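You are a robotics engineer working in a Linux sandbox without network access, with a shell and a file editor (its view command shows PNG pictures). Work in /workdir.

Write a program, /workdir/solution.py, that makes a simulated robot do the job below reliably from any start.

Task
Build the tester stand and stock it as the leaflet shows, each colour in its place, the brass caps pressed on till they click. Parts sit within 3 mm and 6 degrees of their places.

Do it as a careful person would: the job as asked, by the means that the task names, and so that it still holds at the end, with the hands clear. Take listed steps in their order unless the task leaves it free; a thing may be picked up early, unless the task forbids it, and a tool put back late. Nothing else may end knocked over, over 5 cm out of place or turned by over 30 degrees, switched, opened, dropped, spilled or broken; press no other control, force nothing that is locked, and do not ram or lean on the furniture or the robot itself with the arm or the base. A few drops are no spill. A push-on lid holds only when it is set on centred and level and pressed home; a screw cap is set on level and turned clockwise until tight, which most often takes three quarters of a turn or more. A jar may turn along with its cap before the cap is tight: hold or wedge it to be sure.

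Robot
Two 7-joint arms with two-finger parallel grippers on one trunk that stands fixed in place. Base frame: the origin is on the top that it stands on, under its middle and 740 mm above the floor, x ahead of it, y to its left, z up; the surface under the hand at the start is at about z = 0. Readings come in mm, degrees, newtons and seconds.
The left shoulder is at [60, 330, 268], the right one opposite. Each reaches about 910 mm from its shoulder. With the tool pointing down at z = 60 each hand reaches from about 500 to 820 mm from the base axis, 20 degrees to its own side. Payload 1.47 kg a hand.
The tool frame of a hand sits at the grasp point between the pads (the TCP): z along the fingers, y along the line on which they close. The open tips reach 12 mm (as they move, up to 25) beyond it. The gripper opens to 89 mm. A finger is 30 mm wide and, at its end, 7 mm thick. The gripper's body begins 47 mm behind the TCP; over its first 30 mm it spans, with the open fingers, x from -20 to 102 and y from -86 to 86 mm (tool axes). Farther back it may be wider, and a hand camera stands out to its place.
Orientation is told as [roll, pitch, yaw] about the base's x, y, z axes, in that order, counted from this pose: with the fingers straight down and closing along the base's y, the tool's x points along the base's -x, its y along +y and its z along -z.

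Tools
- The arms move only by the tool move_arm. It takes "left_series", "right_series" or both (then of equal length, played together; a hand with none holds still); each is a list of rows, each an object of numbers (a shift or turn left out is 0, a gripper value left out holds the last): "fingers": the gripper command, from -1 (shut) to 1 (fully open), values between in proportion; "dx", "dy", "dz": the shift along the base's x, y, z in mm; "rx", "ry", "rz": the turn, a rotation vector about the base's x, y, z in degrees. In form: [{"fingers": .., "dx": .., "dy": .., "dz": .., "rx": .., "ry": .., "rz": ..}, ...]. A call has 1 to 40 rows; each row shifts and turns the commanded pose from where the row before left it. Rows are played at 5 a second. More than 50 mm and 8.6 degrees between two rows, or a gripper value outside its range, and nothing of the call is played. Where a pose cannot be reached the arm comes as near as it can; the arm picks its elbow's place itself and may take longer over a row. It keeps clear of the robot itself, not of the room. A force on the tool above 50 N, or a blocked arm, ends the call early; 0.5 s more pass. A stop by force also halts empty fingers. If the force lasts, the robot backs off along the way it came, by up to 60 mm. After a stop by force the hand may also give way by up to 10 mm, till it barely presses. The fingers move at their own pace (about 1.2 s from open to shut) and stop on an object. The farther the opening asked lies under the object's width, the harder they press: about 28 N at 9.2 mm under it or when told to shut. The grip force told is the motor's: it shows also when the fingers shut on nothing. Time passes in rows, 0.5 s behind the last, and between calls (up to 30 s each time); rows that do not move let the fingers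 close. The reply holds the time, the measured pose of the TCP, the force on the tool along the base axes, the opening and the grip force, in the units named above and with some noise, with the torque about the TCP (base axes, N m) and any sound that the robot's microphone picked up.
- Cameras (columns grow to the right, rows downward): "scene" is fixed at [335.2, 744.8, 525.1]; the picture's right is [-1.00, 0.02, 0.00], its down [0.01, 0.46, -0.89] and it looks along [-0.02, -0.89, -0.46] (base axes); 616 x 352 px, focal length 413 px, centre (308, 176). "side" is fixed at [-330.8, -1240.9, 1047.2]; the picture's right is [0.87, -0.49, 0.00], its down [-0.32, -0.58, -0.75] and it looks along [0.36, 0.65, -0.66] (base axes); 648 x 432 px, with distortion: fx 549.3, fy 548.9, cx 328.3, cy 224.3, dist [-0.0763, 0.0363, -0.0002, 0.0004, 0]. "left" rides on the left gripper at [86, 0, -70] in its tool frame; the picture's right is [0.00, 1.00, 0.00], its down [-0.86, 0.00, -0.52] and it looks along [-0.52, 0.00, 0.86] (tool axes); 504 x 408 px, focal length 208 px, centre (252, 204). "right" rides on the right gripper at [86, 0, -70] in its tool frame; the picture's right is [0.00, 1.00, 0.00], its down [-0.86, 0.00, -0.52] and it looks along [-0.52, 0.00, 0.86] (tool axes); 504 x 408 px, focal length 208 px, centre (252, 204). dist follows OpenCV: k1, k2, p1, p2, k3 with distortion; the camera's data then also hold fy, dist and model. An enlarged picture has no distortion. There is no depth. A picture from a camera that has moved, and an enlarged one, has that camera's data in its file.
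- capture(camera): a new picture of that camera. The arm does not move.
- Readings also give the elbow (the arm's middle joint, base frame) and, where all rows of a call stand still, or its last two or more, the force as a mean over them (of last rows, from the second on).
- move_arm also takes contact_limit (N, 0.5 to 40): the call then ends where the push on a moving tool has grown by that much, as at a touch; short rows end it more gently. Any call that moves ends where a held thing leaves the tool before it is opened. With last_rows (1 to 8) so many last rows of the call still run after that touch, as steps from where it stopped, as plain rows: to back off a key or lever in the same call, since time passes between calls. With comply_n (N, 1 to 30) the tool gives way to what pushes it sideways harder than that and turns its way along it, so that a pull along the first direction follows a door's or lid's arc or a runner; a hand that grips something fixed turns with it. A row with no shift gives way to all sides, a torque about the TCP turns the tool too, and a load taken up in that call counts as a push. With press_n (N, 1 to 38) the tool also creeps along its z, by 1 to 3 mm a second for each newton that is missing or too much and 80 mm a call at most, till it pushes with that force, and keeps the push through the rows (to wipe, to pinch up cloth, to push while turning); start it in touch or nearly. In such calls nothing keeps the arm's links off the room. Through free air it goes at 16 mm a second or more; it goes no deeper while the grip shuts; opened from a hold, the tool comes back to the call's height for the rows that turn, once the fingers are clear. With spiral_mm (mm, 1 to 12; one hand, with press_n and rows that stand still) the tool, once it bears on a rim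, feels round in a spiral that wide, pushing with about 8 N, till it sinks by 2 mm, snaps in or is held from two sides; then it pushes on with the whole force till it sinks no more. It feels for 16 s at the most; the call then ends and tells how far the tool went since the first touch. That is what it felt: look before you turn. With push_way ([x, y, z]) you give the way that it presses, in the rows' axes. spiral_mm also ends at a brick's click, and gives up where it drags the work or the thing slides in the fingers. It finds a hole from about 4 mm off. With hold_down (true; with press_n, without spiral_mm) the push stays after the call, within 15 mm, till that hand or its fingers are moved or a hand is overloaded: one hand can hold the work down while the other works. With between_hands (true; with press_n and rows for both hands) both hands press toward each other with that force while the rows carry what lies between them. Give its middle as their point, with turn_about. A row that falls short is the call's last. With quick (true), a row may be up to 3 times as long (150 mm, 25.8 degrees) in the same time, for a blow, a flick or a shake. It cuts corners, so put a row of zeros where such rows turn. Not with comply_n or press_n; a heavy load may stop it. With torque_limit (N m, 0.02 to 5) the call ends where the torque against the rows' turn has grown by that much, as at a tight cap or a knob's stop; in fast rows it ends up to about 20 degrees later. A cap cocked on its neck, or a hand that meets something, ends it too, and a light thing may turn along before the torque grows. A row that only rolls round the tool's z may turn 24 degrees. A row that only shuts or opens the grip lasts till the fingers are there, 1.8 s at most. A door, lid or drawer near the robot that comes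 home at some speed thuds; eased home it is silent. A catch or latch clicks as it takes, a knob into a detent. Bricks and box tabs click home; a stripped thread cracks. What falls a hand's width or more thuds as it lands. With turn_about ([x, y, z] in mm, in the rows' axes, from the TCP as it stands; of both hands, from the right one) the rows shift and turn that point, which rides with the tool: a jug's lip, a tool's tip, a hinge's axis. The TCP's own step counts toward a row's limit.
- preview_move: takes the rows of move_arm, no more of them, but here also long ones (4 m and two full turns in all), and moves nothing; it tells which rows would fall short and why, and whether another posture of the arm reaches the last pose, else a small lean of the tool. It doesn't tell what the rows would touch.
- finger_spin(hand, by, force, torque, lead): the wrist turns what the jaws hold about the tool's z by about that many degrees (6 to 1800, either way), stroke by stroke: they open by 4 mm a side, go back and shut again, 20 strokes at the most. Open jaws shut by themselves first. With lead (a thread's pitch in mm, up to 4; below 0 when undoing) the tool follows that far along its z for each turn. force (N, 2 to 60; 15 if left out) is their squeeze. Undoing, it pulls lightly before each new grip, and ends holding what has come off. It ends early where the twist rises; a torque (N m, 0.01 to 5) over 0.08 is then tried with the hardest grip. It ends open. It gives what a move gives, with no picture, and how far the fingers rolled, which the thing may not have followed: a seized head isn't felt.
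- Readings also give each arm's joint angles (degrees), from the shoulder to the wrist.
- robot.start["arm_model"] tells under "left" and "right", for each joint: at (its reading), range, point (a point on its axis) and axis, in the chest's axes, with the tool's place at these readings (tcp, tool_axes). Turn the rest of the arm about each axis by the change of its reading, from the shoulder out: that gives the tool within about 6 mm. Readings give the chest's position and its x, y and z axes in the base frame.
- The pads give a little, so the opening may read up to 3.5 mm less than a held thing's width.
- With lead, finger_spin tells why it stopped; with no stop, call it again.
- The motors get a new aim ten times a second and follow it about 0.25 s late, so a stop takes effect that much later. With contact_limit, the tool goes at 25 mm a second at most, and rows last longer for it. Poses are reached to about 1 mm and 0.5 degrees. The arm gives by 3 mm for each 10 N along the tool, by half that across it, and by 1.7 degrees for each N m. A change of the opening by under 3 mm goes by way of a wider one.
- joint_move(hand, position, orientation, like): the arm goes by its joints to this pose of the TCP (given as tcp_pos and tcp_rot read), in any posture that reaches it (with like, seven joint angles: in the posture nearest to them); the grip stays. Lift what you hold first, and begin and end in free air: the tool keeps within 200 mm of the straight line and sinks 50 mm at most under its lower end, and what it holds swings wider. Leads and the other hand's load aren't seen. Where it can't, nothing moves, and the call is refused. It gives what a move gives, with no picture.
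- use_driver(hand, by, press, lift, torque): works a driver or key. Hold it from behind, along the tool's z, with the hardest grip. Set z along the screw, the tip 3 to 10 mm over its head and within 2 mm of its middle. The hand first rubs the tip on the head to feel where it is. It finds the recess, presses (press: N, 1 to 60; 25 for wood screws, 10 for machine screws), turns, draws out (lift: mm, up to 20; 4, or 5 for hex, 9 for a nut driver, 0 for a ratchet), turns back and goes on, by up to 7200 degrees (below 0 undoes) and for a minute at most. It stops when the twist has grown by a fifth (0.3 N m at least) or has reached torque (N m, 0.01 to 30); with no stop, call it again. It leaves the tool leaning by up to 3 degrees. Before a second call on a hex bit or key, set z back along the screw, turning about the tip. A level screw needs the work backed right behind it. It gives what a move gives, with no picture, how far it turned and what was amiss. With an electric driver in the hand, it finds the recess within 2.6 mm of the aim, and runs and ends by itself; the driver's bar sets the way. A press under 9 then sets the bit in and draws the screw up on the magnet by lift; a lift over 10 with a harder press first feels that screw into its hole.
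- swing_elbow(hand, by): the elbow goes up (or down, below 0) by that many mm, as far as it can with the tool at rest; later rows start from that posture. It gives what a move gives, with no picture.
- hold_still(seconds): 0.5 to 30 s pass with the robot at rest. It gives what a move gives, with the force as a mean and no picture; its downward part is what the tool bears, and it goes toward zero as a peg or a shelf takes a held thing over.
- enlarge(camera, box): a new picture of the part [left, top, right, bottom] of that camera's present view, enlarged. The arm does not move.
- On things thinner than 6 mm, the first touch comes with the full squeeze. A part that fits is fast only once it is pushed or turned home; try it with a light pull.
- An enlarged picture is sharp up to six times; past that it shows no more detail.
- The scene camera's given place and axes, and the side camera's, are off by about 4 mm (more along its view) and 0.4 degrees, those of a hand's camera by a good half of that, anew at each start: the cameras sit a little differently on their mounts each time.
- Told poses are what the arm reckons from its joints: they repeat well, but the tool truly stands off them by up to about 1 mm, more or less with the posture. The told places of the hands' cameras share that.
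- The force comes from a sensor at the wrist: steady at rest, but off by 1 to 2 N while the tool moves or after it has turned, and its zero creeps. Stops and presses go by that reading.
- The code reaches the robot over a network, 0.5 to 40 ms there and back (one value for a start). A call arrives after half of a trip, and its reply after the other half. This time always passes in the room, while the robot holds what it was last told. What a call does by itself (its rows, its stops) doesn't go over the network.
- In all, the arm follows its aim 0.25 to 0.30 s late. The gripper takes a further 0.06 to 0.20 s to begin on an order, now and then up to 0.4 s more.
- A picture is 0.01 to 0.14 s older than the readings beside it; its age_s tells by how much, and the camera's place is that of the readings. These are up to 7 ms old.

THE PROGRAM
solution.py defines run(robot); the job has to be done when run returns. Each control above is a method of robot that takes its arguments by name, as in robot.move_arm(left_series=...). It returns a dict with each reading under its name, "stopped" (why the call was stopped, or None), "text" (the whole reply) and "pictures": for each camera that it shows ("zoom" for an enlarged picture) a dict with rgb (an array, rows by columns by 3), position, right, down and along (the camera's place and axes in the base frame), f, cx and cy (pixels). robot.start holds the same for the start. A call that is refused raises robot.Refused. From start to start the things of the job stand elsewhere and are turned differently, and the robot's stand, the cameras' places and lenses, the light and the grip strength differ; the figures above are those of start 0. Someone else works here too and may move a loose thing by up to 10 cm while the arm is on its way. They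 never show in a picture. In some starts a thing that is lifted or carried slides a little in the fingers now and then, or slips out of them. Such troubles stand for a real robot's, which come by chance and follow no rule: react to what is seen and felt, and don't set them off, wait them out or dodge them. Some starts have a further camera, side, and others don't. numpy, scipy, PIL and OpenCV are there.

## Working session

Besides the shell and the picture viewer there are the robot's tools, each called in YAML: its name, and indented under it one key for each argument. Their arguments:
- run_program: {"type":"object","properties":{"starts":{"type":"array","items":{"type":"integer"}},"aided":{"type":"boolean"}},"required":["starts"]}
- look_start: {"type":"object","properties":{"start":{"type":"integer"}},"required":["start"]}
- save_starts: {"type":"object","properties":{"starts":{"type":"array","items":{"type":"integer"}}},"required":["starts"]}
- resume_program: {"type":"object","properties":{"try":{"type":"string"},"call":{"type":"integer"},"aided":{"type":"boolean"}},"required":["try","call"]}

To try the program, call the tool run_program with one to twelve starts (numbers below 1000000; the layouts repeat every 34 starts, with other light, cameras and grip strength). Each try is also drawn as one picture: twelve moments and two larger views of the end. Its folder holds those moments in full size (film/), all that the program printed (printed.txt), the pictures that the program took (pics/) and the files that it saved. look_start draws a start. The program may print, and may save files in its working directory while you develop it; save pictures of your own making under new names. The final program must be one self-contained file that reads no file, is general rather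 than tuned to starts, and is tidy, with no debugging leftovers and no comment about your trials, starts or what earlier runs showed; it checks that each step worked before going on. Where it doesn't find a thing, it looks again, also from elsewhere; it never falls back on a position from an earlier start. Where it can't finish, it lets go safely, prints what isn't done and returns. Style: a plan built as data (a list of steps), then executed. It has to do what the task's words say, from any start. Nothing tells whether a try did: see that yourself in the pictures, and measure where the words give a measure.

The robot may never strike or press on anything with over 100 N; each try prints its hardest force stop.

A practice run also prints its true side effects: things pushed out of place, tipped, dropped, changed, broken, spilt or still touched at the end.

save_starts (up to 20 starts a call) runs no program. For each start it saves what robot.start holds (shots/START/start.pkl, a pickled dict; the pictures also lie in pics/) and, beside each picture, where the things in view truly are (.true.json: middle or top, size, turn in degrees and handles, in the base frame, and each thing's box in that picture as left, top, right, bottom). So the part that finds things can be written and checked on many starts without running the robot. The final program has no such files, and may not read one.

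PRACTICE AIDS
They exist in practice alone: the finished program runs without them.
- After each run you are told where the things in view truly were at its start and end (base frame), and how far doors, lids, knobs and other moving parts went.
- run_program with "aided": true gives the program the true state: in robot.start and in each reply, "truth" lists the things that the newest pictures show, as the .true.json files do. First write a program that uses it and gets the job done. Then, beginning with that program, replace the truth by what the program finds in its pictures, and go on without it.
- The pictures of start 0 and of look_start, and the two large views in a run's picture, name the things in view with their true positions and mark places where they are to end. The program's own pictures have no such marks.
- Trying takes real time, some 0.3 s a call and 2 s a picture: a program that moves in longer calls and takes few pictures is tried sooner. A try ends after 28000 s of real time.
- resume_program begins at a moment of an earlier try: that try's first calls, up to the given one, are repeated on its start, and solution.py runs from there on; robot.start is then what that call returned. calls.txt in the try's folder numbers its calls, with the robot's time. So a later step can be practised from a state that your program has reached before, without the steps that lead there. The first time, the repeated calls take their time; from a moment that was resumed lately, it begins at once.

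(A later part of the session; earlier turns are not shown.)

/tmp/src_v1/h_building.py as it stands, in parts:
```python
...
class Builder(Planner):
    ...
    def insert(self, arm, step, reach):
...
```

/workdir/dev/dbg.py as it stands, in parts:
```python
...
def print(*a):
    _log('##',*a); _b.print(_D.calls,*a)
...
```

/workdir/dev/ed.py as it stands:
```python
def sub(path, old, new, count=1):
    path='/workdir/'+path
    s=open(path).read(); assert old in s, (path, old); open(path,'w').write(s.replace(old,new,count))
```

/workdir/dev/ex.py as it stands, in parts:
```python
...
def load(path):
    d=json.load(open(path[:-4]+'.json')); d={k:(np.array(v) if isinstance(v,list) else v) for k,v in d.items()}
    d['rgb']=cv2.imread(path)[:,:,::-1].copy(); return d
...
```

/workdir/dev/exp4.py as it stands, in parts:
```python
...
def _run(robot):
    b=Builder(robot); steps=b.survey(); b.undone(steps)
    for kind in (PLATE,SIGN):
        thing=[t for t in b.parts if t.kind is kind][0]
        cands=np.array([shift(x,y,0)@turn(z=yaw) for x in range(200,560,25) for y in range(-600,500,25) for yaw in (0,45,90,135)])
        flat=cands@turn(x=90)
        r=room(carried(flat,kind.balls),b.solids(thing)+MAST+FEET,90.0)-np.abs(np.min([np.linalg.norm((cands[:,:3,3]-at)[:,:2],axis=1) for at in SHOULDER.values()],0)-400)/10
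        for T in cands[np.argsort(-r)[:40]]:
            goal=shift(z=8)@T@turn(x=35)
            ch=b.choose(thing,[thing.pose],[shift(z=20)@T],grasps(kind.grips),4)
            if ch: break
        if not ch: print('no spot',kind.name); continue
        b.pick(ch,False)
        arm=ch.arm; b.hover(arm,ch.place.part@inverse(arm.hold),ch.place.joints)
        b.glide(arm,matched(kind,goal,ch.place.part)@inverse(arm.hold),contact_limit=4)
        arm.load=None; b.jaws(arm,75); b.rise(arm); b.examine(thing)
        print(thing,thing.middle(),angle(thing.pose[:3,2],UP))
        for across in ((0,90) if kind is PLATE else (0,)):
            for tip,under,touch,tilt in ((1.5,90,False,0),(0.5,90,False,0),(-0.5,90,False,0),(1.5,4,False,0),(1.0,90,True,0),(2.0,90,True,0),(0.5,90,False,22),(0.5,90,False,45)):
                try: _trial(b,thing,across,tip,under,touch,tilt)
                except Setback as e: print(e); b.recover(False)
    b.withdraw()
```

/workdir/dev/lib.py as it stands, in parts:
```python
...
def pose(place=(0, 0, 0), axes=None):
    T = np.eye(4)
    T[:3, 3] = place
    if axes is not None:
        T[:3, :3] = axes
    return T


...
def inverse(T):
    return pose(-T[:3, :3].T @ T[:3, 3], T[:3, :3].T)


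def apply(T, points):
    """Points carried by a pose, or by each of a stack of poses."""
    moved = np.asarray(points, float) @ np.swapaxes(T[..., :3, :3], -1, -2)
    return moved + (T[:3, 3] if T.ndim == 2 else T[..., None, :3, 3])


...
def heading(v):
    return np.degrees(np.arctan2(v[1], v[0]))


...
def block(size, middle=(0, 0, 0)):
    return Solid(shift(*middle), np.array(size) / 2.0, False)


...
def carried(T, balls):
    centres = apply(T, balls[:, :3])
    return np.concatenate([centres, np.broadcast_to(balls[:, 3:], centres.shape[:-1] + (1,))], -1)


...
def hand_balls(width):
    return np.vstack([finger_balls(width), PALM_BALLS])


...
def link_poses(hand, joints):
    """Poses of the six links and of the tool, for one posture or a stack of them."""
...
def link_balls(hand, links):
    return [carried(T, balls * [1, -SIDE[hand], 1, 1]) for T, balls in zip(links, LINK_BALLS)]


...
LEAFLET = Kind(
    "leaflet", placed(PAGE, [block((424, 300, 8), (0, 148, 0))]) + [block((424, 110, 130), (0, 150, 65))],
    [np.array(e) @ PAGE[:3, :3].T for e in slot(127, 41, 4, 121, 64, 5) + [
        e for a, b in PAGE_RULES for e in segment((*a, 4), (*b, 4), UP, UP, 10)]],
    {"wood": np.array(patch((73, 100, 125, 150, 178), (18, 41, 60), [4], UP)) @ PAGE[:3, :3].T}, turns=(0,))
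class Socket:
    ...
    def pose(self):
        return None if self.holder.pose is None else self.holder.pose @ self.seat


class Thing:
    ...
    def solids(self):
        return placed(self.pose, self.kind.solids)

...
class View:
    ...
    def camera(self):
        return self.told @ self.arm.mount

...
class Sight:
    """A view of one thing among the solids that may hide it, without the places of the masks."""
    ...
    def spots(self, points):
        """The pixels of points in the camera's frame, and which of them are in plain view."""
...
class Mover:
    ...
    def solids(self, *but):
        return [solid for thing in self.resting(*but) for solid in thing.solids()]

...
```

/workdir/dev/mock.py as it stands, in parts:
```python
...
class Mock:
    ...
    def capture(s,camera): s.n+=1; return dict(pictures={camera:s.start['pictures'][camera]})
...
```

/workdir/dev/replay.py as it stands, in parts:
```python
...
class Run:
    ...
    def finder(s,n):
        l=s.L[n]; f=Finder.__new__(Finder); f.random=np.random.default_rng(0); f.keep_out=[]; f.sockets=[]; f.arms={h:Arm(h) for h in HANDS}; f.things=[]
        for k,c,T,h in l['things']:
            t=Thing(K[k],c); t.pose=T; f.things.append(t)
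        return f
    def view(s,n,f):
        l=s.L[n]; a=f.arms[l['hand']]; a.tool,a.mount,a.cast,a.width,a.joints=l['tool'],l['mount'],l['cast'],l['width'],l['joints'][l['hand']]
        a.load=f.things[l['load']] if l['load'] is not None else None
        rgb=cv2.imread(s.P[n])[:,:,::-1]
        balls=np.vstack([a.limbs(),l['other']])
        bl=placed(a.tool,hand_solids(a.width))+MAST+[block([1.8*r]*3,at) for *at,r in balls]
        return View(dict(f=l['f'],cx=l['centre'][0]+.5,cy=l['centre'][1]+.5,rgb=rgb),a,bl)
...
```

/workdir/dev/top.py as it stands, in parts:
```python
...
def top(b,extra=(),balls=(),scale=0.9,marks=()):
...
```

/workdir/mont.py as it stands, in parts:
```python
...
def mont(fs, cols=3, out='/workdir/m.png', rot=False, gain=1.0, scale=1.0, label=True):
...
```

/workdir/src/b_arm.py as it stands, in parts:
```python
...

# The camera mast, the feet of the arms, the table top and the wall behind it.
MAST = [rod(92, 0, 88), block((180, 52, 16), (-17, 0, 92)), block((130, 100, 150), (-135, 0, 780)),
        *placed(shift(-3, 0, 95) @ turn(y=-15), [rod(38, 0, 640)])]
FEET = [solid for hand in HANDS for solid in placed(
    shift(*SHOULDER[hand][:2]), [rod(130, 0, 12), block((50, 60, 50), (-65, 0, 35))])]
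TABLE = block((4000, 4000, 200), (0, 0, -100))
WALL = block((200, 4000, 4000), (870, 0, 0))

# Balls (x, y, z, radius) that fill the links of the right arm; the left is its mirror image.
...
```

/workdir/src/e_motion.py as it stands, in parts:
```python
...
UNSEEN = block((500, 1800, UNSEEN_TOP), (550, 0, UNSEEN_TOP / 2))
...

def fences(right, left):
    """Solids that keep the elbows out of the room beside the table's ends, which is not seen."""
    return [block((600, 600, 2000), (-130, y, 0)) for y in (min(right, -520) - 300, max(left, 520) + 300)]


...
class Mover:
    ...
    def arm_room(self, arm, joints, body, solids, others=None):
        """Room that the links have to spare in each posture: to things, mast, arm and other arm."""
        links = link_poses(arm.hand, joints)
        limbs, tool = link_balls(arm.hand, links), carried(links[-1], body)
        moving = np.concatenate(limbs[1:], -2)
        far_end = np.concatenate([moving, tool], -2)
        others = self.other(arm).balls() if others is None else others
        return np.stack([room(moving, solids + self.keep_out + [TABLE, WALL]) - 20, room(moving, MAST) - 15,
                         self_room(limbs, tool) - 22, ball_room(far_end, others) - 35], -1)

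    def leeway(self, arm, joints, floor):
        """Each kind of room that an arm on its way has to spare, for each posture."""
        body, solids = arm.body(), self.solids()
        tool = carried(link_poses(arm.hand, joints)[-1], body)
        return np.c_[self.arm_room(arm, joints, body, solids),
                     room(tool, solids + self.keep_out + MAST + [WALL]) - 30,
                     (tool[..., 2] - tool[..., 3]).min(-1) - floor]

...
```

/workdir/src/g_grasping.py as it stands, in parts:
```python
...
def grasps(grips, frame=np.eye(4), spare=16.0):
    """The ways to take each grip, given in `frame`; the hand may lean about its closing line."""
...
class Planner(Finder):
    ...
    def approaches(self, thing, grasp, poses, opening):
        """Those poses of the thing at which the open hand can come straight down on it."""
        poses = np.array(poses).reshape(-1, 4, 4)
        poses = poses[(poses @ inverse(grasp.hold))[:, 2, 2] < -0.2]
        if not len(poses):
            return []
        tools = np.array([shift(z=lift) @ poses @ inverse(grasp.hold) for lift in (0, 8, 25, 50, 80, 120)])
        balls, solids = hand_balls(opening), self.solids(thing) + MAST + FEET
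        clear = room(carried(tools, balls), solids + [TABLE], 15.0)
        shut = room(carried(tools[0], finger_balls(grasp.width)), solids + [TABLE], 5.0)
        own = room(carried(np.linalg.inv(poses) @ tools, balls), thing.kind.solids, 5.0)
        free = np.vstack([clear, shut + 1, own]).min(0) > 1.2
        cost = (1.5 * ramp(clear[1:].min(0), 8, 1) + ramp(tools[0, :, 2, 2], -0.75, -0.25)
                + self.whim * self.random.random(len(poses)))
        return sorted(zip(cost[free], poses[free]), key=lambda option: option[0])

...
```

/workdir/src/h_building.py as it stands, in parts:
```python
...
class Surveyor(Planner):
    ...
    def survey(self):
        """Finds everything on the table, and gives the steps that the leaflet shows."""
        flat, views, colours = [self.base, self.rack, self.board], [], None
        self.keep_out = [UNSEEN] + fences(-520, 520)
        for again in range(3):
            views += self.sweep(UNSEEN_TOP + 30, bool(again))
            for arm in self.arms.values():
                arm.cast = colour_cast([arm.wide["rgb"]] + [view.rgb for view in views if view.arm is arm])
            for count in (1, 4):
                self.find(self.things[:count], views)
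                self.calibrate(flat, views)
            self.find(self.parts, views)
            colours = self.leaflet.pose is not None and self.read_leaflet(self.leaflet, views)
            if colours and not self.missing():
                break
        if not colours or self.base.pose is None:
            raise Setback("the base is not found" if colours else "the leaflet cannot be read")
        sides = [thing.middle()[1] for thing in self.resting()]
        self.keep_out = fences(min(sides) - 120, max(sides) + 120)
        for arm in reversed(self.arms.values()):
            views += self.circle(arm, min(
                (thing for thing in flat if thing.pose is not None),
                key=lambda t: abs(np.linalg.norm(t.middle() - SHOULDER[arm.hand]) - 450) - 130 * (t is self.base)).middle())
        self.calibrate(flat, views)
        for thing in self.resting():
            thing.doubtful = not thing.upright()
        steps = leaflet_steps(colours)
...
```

```bash
cd /workdir; grep -v " fit \|search" runs/027_start0/log.txt | sed -n '/SURVEYED/,$p' | head -22 | cut -c1-230; echo; grep -v " fit \|search" runs/027_start3/log.txt | grep -B8 -A6 "SURVEYED\|Traceback" | head -40 | cut -c1-200; tail -3 runs/027_start3/calls.txt | cut -c1-400
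```

```text
  42  102 SURVEYED [] pinned 9 base [ 292.1 -266.9   13.1] -6.5
  42  102 ## no spot name plate
  42  102 PICK header sign [ 339. -552.   35.] tilt 0 right 2.3 w4 lean -30 to [300. 475.  46.] tilt 0
  43  115   swing l [29, -15, 14, 127, 4, 68, -4] [349.  52. 259.] dq 1
  44  117   swing l [-29, -10, -1, 66, 0, 80, 0] [464. 561. 704.] dq 1
  45  120   swing r [-61, -36, 8, 168, 49, 38, 90] [ 292. -550.  150.] dq 2
  47  124   play r 3 [  0.   -0.4 -68.    0.    0.    0.1] w19.6 F [-0.1  0.   0.1] err [ 0.5 -0.2  0.4 -0.  -0.2 -0.2] moved [  0.9  -0.7 -67.7] 
  49  126   play r 8 [  0.1  -0.  -21.8  -0.    0.   -0. ] w19.6 F [ 0.2 -0.1  0.1] err [ 0.2  0.1  0.1  0.  -0.2 -0.2] moved [ -0.2   0.3 -22.1] 
  50  127   play r 1 [0. 0. 0. 0. 0. 0.] w3.9 F [0.3 0.3 0.1] err [ 0.4  0.2  0.2  0.   0.3 -0.2] moved [0.2 0.1 0.1] 
  51  129   play r 8 [  0.   0. 120.   0.   0.   0.] w3.9 F [ 0.4 -0.1 -0.5] err [-0.1  0.3  0.7 -0.1 -0.1  0.2] moved [ -0.5   0.1 120.5] 
  52  132   swing r [-46, -47, 9, 163, 40, 19, 137] [ 372. -572.  306.] dq 1
  53  135   swing r [35, 10, 1, 102, 12, 35, 121] [572.  69. 331.] dq 1
  54  137   swing r [69, 52, 3, 57, 11, 42, 154] [300. 429. 180.] dq 0
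  55  141   play r 6 [  29.2    0.  -131.2    0.    35.    -0. ] w3.9 F [-0.4  0.6 -0.9] err [0. 0. 0. 0. 0. 0.] moved [ 18.   -1.5 -87.2] 
  56  144    TEXT heard: thud, thud
  56  144   play r 1 [0. 0. 0. 0. 0. 0.] w75.2 F [-0.1 -0.2 -0.2] err [-0.1  0.7  0.5 -0.  -0.1 -0.1] moved [-0.1  0.7  0.5] 
  57  145   play r 6 [ 0.  0. 70.  0.  0.  0.] w75.2 F [ 0.2  0.  -0.1] err [0. 0. 0. 0. 0. 0.] moved [ 0.  -2.1 56.7] 
  58  148   swing r [8, 1, 37, 51, 15, 68, 70] [394.  74. 786.] dq 3
  59  151   swing r [-30, -10, 0, 65, 0, 80, 0] [ 464. -562.  704.] dq 0
  60  154   swing l [-43, -30, 10, 142, 5, 67, 8] [336. 502. 241.] dq 1
  62  157   swing l [-24, -35, 1, 146, 1, 69, 112] [336. 445. 241.] dq 1
  64  163   swing l [-30, -47, 1, 153, 1, 74, -164] [280. 445. 241.] dq 0

  33   84   swing r [44, -40, 2, 155, 1, 65, 89] [ 251. -136.  203.] dq 1
  34   88   swing r [-28, -10, -1, 65, -1, 80, 0] [ 463. -562.  704.] dq 2
  35   90   swing l [-26, -8, 62, 105, -2, 84, 78] [415.  70. 321.] dq 4
  36   92   swing l [-8, -1, 73, 125, 1, 56, 109] [250. -79. 183.] dq 3
  38   98   swing l [32, -6, 39, 130, 4, 55, -156] [194. -79. 182.] dq 5
  40  100   swing l [-11, -2, 76, 125, 2, 56, -72] [251. -79. 184.] dq 1
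  42  103   swing l [56, 9, 12, 114, -2, 57, 24] [ 250. -136.  183.] dq 3
  43  103   mounts 16 [-0.11, 0.34, -1.04, 0.1, -0.05, 0.03] [-1.37, -0.55, -2.48, 0.22, -0.11, 0.06]
  43  103 SURVEYED [] pinned 9 base [ 222.5 -107.2   13.1] -95.0
  43  103 PICK purple name plate [ 310. -340.   26.] tilt 0 right 2.8 w42 lean 8 to [ 550. -250.   37.] tilt 0
  44  106 Traceback (most recent call last):
  File "solution.py", line 2240, in run
    try: _run(_Robot(robot))
         ~~~~^^^^^^^^^^^^^^^
  File "solution.py", line 2292, in _run
    b.pick(ch,False)
    ~~~~~~^^^^^^^^^^
42 102.6 s joint_move
43 102.7 s capture
44 105.6 s joint_move
```

View /workdir/runs/027_start0/film.png

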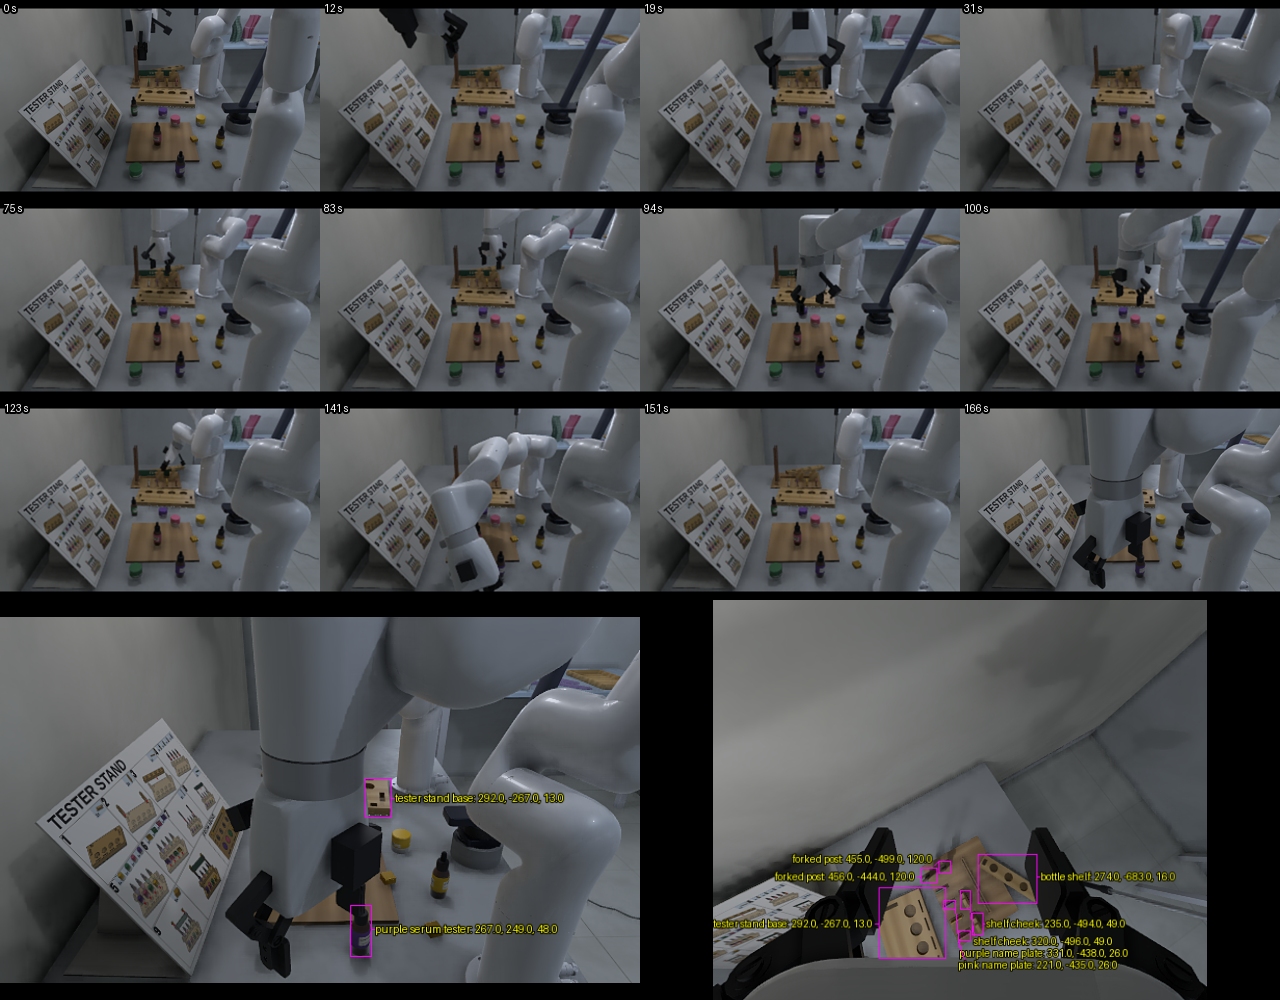

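```bash
cd /workdir; grep -v " fit \|search" runs/027_start3/log.txt | sed -n '/Traceback/,$p' | grep -v "~~\|\^\^" | head -40 | cut -c1-200; cat runs/027_start3/printed.txt | tail -5; ls runs/027_start3 runs/027_start3/film; grep -h "stopped on its way" runs/02*/log.txt | grep "##"; grep -v " fit \|search" runs/024_start3/log.txt | grep -B6 -A4 "SURVEYED" | cut -c1-150
```

```text
  44  106 Traceback (most recent call last):
  File "solution.py", line 2240, in run
    try: _run(_Robot(robot))
  File "solution.py", line 2292, in _run
    b.pick(ch,False)
  File "solution.py", line 2195, in new
    r=old(self,*a,**k)
  File "solution.py", line 1888, in pick
    self.park(self.other(arm))
  File "solution.py", line 1137, in park
    self.travel(arm, PARKED, floor)
  File "solution.py", line 1127, in travel
    self.swing(arm, joints)
  File "solution.py", line 2195, in new
    r=old(self,*a,**k)
  File "solution.py", line 1115, in swing
    if self.joint_move(arm, tool, joints):
  File "solution.py", line 1109, in joint_move
    raise Setback(f"the {arm.hand} arm was stopped on its way")
<run_path>.Setback: the left arm was stopped on its way

  44  106 END real 109 cpu 45
       ~~~~~~~~~~~~~~~^^^^^^^^^^^^^^^^^^^
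  File "solution.py", line 1109, in joint_move
    raise Setback(f"the {arm.hand} arm was stopped on its way")
<run_path>.Setback: the left arm was stopped on its way

runs/027_start3:
calls.txt
film
film.png
log.txt
looks.pkl
pics
printed.txt
solution.py

runs/027_start3/film:
00_0s.png
01_6s.png
02_12s.png
03_22s.png
04_29s.png
05_36s.png
06_73s.png
07_78s.png
08_83s.png
09_97s.png
10_103s.png
11_106s.png
  35   93   swing l [-6, -16, 52, 103, 12, 83, 89] [317. -36. 376.] dq 1
  36   94   swing l [-9, -2, 74, 125, 2, 56, 109] [250. -79. 184.] dq 1
  38  100   swing l [31, -6, 40, 129, 4, 55, -156] [195. -79. 183.] dq 6
  40  103   swing l [-6, -2, 71, 125, 2, 55, -72] [252. -78. 183.] dq 4
  42  105   swing l [57, 9, 11, 114, -2, 57, 24] [ 251. -135.  183.] dq 2
  43  105   mounts 16 [-0.0, 0.16, -0.91, 0.08, -0.08, 0.02] [-1.86, -0.35, -2.31, 0.24, -0.04, 0.07]
  43  105 SURVEYED [] pinned 9 base [ 222.4 -107.3   13. ] -94.9
  43  105 PICK cheek [ 296. -398.   49.] tilt 0 right 1.1 w50 lean 8 to [260.  22.  50.] tilt 0
  44  109   swing l [22, -9, 5, 87, 4, 88, 16] [460. 105. 491.] dq 0
  45  111   swing l [-29, -10, -1, 65, 0, 80, 0] [462. 562. 705.] dq 1
  46  113   swing r [-27, -37, -1, 121, 5, 76, -59] [ 379. -482.  444.] dq 2
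```

View /workdir/runs/027_start3/film.png

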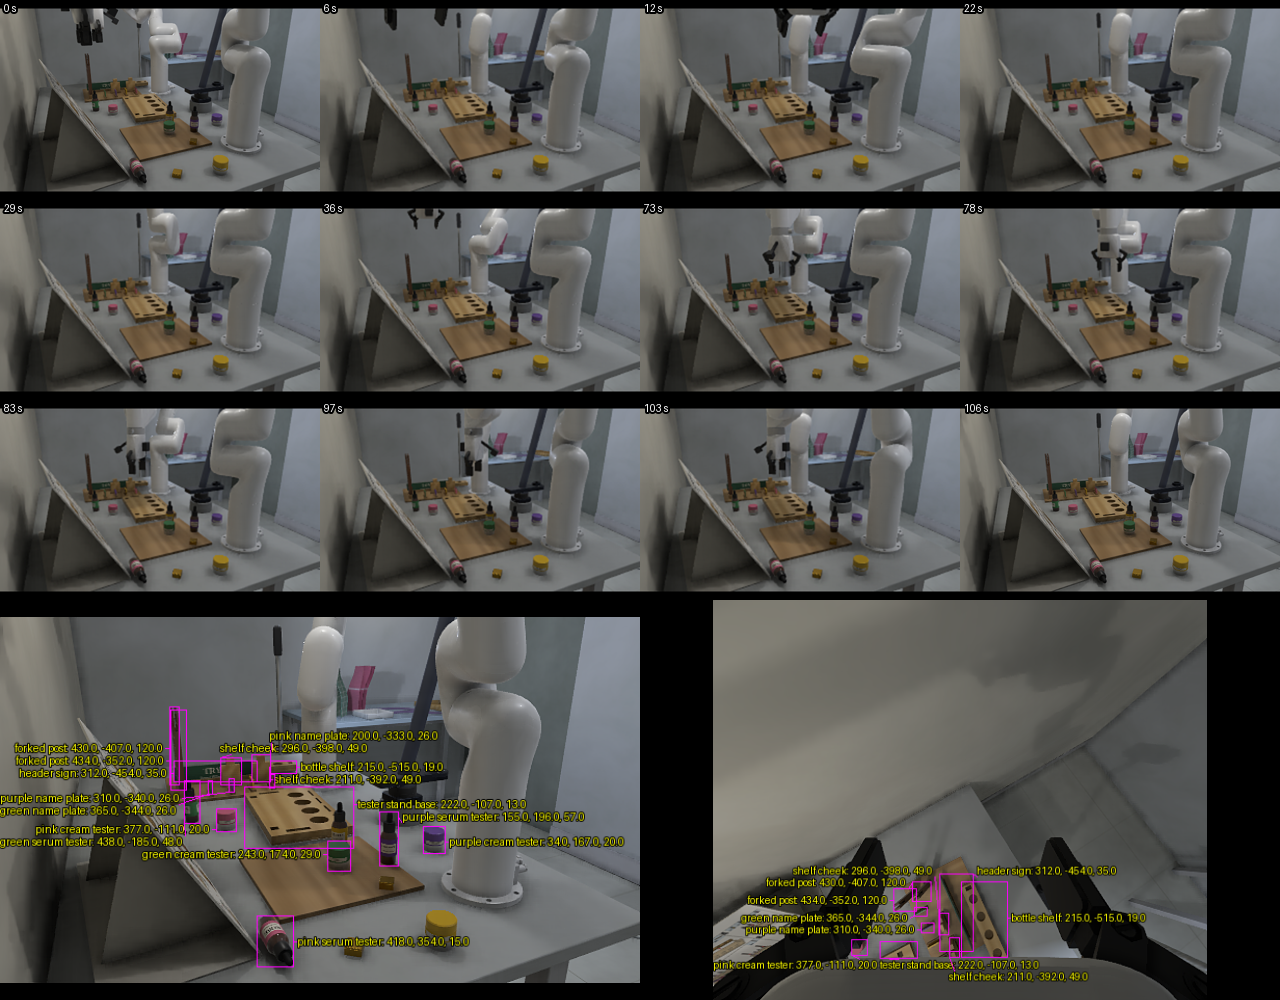

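```bash
cd /workdir; cat > solution.py <<'E'
def run(robot):
    print(robot.start.get('text'), robot.start.get('stopped'))
    for c in ('left','right','side'):
        try: robot.capture(camera=c)
        except Exception as e: print(e)
E
```

```text
(no output)
```

resume_program:
  try: "027_start3"
  call: 44
  aided: true

```text
start 3: the program ran to its end; ended at 106 s after 3 calls; force stops 1, the hardest at 50 N; side effects: none; picture: runs/028_start3/film.png
truly, at the start (base frame, mm): tester stand base middle [222.0, -107.0, 13.0], turned -95.0 degrees; shelf cheek middle [211.0, -392.0, 49.0], turned -94.0 degrees; forked post middle [430.0, -407.0, 120.0], turned -94.0 degrees; shelf cheek middle [296.0, -398.0, 49.0], turned -94.0 degrees; forked post middle [434.0, -352.0, 120.0], turned -94.0 degrees; bottle shelf middle [215.0, -515.0, 19.0], turned -5.0 degrees; header sign middle [312.0, -454.0, 35.0], turned -4.0 degrees; purple serum tester middle [155.0, 196.0, 57.0], turned 149.0 degrees; purple cream tester middle [34.0, 167.0, 20.0], turned -25.0 degrees; purple name plate middle [310.0, -340.0, 26.0], turned -94.0 degrees; pink serum tester middle [418.0, 354.0, 15.0], turned -179.0 degrees; pink cream tester middle [377.0, -111.0, 20.0], turned -4.0 degrees; pink name plate middle [200.0, -333.0, 26.0], turned -94.0 degrees; green serum tester middle [438.0, -185.0, 48.0], turned 104.0 degrees; green cream tester middle [243.0, 174.0, 29.0], turned 143.0 degrees; green name plate middle [365.0, -344.0, 26.0], turned -94.0 degrees
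truly, at the end (base frame, mm): tester stand base middle [222.0, -107.0, 13.0], turned -95.0 degrees; shelf cheek middle [211.0, -392.0, 49.0], turned -94.0 degrees; forked post middle [430.0, -407.0, 120.0], turned -94.0 degrees; shelf cheek middle [296.0, -398.0, 49.0], turned -94.0 degrees; forked post middle [434.0, -352.0, 120.0], turned -94.0 degrees; bottle shelf middle [215.0, -515.0, 19.0], turned -5.0 degrees; header sign middle [312.0, -454.0, 35.0], turned -4.0 degrees; purple serum tester middle [155.0, 196.0, 57.0], turned 149.0 degrees; purple cream tester middle [34.0, 167.0, 20.0], turned -25.0 degrees; purple name plate middle [310.0, -340.0, 26.0], turned -94.0 degrees; pink serum tester middle [418.0, 354.0, 15.0], turned -179.0 degrees; pink cream tester middle [377.0, -111.0, 20.0], turned -4.0 degrees; pink name plate middle [200.0, -333.0, 26.0], turned -94.0 degrees; green serum tester middle [438.0, -185.0, 48.0], turned 104.0 degrees; green cream tester middle [243.0, 174.0, 29.0], turned 143.0 degrees; green name plate middle [365.0, -344.0, 26.0], turned -94.0 degrees
t: 105.6
left_tcp_pos: [644.0, 76.1, 477.1]
left_tcp_rot: [7.5, 30.0, 166.7]
left_force: [-2.8, 2.2, -4.8]
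left_ft_torque: [-0.47, -0.8, 0.04]
left_width: 88.8
left_grasp_force: 0.0
left_joint angles: [16.2, 11.8, 7.7, 73.5, 0.9, 64.1, 7.9]
left_elbow: [164.1, 291.9, 544.4]
right_tcp_pos: [463.3, -562.4, 704.0]
right_tcp_rot: [0.1, 44.9, 149.9]
right_force: [-0.3, -0.3, 0.1]
right_ft_torque: [-0.05, 0.04, 0.0]
right_width: 88.8
right_grasp_force: 0.1
right_joint angles: [-28.1, -10.0, -1.3, 65.1, -0.7, 80.0, 0.4]
right_elbow: [60.0, -331.2, 565.8]
chest position: [-0.1, -0.1, 268.0]
chest axes: [[1.0, 0.0002, 0.0], [-0.0002, 1.0, 0.0], [0.0, 0.0, 1.0]]
stops so far: 1, the hardest at 50 N
stopped (left hand): the force on the tool passed its limit at 50 N (the readings are from after the stop); the commanded pose is now the measured one stopped (left hand): the force on the tool passed its limit at 50 N (the readings are from after the stop); the commanded pose is now the measured one
```

```bash
cd /workdir/dev; cat > t22.py <<'E'
from replay import *
q=np.array([16.2, 11.8, 7.7, 73.5, 0.9, 64.1, 7.9])
T=link_poses('left',q)[-1]; b=carried(T,hand_balls(88.8)); k=np.argmax(b[:,0]+b[:,3]); print(b[k])
print(np.vstack(link_balls('left',link_poses('left',q)))[-6:])
for d in sorted(glob.glob('/workdir/runs/02[45]_*')):
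    L=pickle.load(open(d+'/looks.pkl','rb')); th=L[20]['things']
    T=th[1][2]; c=apply(T,LEAFLET.corners)
    xs=[t[2][0,3] for t in th[4:] if t[2] is not None]; ys=[t[2][1,3] for t in th[4:] if t[2] is not None]
    print(d[-10:],T[:3,3].round(),round(heading(T[:3,0])),'leaflet max x %d'%c[:,0].max(),'parts x %d..%d y %d..%d'%(min(xs),max(xs),min(ys),max(ys)))
ims=[cv2.resize(cv2.imread(p),(504,408)) for p in sorted(glob.glob('/workdir/runs/028_start3/pics/*.png'))[-3:]]
mont(ims,3)
E
python3 t22.py; ls ../runs/028_start3/pics
```

```text
[686.6  85.4 593.   20. ]
[[494.3 210.5 647.6  40. ]
 [472.1 160.2 649.9  44. ]
 [503.9 147.1 670.3  44. ]
 [525.8 138.9 701.6  42. ]
 [552.9 124.5 650.1  40. ]
 [571.  114.9 615.7  38. ]]
024_start0 [512.  90.   2.] -93 leaflet max x 727 parts x 109..456 y -683..252
024_start1 [504. 110.   1.] -95 leaflet max x 726 parts x 65..459 y -679..288
24_start10 [512. 186.   0.] -88 leaflet max x 722 parts x 130..469 y -577..408
24_start11 [488.  90.   1.] -90 leaflet max x 693 parts x 146..455 y -689..268
24_start12 [519. 280.   5.] -93 leaflet max x 737 parts x 110..618 y -480..467
024_start3 [463. 147.   2.] -85 leaflet max x 686 parts x 33..438 y -515..423
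024_start4 [466. 248.   2.] -93 leaflet max x 681 parts x 65..418 y -574..398
024_start5 [486. 166.   4.] -88 leaflet max x 697 parts x 139..560 y -568..412
024_start6 [494.  74.   5.] -88 leaflet max x 707 parts x -2..459 y -616..295
024_start7 [507. 158.   5.] -86 leaflet max x 728 parts x 84..524 y -542..414
024_start8 [519. 460.   5.] -88 leaflet max x 730 parts x 124..483 y -328..699
024_start9 [500. 175.   4.] -89 leaflet max x 708 parts x 44..542 y -554..359
025_start0 [513.  89.   2.] -93 leaflet max x 727 parts x 109..456 y -683..252
25_start11 [488.  90.   1.] -90 leaflet max x 693 parts x 146..455 y -689..268
25_start13 [511. 178.   3.] -90 leaflet max x 717 parts x 130..460 y -618..367
25_start14 [491. 191.   2.] -86 leaflet max x 712 parts x 118..505 y -554..367
25_start16 [508. 218.   1.] -96 leaflet max x 734 parts x 106..459 y -452..470
25_start17 [507. 194.   1.] -87 leaflet max x 721 parts x 8..475 y -551..261
25_start18 [503. 183.   3.] -93 leaflet max x 721 parts x 136..487 y -597..356
25_start19 [493. 282.   0.] -91 leaflet max x 700 parts x 100..459 y -462..470
025_start2 [515. 189.   1.] -84 leaflet max x 740 parts x 117..547 y -636..382
025_start5 [486. 158.   2.] -88 leaflet max x 697 parts x 139..563 y -565..414
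025_start7 [507. 158.   5.] -86 leaflet max x 728 parts x 84..523 y -542..414
025_start8 [519. 461.   5.] -89 leaflet max x 730 parts x 125..472 y -327..683
058_left.json
058_left.png
059_right.json
059_right.png
060_side.json
060_side.png
```

View /workdir/m.png

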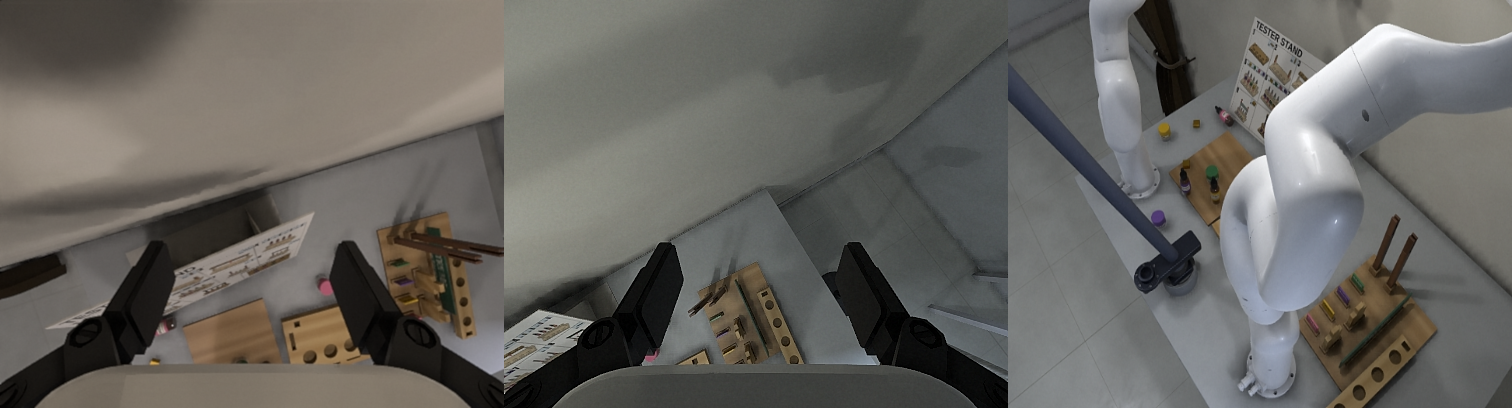

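```bash
cd /workdir/dev; cat > t22.py <<'E'
from replay import *
ims=[]
for d in ['024_start0','024_start3','024_start4','024_start6','024_start8','024_start10','024_start11','024_start12','025_start5','025_start14','025_start19','025_start2']:
    R=Run('/workdir/runs/'+d); ks=sorted(R.L); f=R.finder(ks[20]); 
    ys,xs=np.meshgrid(np.arange(900,-1000,-2.5),np.arange(850,-150,-2.5)); P=np.dstack([xs,ys,0*xs]); st=[]
    for n in ks[:70]:
        v=R.view(n,f); loc=apply(inverse(v.camera()),P.reshape(-1,3)); s=Sight(v,f.solids()+v.load); (a,b),seen=s.spots(loc)
        im=v.rgb[a,b].astype(np.float32); im[~seen]=np.nan; st.append(im.reshape(P.shape))
    import warnings; warnings.simplefilter('ignore')
    im=np.nan_to_num(np.nanmedian(st,0)); im=np.clip(im[:,:,::-1]*1.4,0,255).astype(np.uint8).copy()
    lx=f.things[1].pose[0,3]
    for x,c in ((770,(0,0,255)),(lx+250,(0,255,0))): im[int((850-x)/2.5),::4]=c
    cv2.putText(im,d+' %d'%lx,(3,390),0,.5,(0,255,255),1); ims.append(im[:,60:-60])
mont(ims,3)
E
python3 t22.py && echo ok
```

```text
ok
```

View /workdir/m.png

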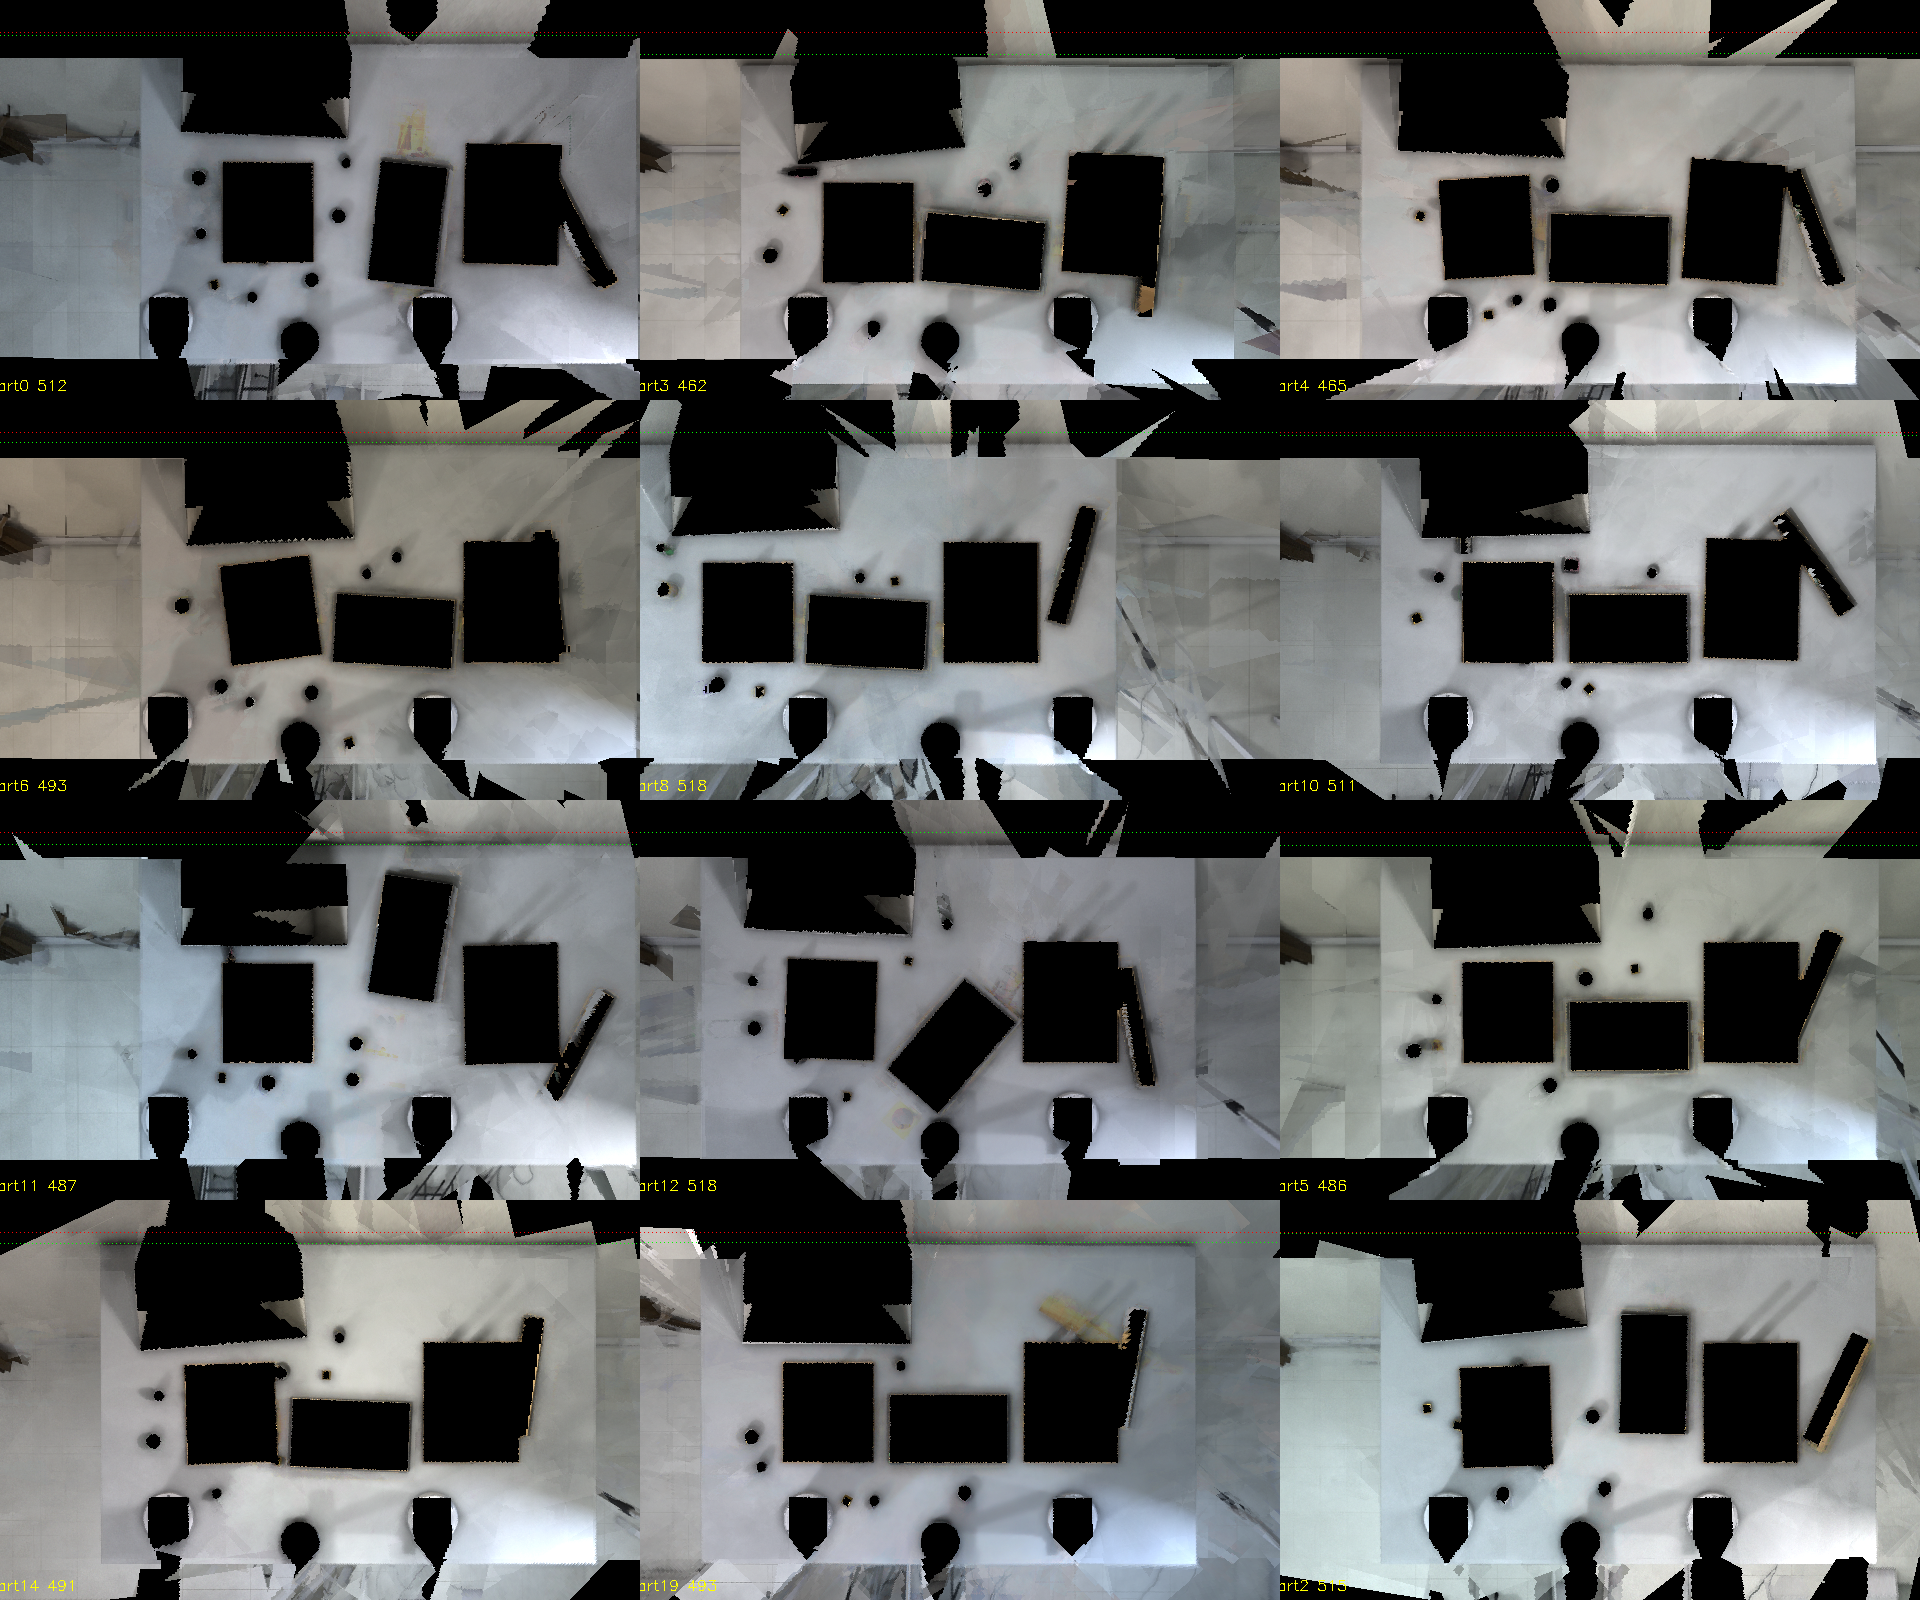

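```bash
cd /workdir; python3 - <<'E'
import sys; sys.path.insert(0,'dev')
from ed import sub
sub('src/b_arm.py',"# The camera mast, the feet of the arms, the table top and the wall behind it.","# The camera mast, the feet of the arms and the table top.")
sub('src/b_arm.py',"WALL = block((200, 4000, 4000), (870, 0, 0))\n","")
sub('src/e_motion.py','''def fences(right, left):
    """Solids that keep the elbows out of the room beside the table's ends, which is not seen."""
    return [block((600, 600, 2000), (-130, y, 0)) for y in (min(right, -520) - 300, max(left, 520) + 300)]
''','''def fences(wall, right, left):
    """Solids that keep the arms off the wall, and out of the unseen room beside the table's ends."""
    return [block((200, 4000, 4000), (wall + 100, 0, 0)),
            *(block((600, 600, 2000), (-130, y, 0)) for y in (min(right, -520) - 300, max(left, 520) + 300))]
''')
sub('src/e_motion.py',"[TABLE, WALL]) - 20","[TABLE]) - 20")
sub('src/e_motion.py',"self.keep_out + MAST + [WALL]) - 30","self.keep_out + MAST) - 30")
sub('src/g_grasping.py',"balls, solids = hand_balls(opening), self.solids(thing) + MAST + FEET","balls, solids = hand_balls(opening), self.solids(thing) + MAST + FEET + self.keep_out[:1]")
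sub('src/h_building.py',"self.keep_out = [UNSEEN] + fences(-520, 520)","self.keep_out = fences(680, -520, 520) + [UNSEEN]")
sub('src/h_building.py',"self.keep_out = fences(min(sides) - 120, max(sides) + 120)","self.keep_out = fences(self.leaflet.pose[0, 3] + 238, min(sides) - 120, max(sides) + 120)")
sub('dev/exp4.py',"for x in range(200,560,25) for y in range(-600,500,25)","for x in range(200,620,25) for y in range(-500,250,25)")
sub('dev/exp4.py',"b.solids(thing)+MAST+FEET,90.0)","b.solids(thing)+MAST+FEET+b.keep_out,70.0)")
sub('dev/exp4.py',"grasps(kind.grips),4)","grasps(kind.grips),6)")
E
grep -n "WALL\|fences\|keep_out" src/*.py dev/mock.py dev/t16.py; ./build.sh dev/dbg.py dev/exp4.py
```

```text
src/e_motion.py:11:def fences(wall, right, left):
src/e_motion.py:67:        self.things, self.keep_out, self.clicked = [], [], False
src/e_motion.py:97:        return np.stack([room(moving, solids + self.keep_out + [TABLE]) - 20, room(moving, MAST) - 15,
src/e_motion.py:105:                     room(tool, solids + self.keep_out + MAST) - 30,
src/g_grasping.py:72:        balls, solids = hand_balls(opening), self.solids(thing) + MAST + FEET + self.keep_out[:1]
src/h_building.py:90:        self.keep_out = fences(680, -520, 520) + [UNSEEN]
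src/h_building.py:105:        self.keep_out = fences(self.leaflet.pose[0, 3] + 238, min(sides) - 120, max(sides) + 120)
dev/mock.py:42:        sides=[t.middle()[1] for t in s.resting()]; s.keep_out=fences(min(sides)-120,max(sides)+120)
```

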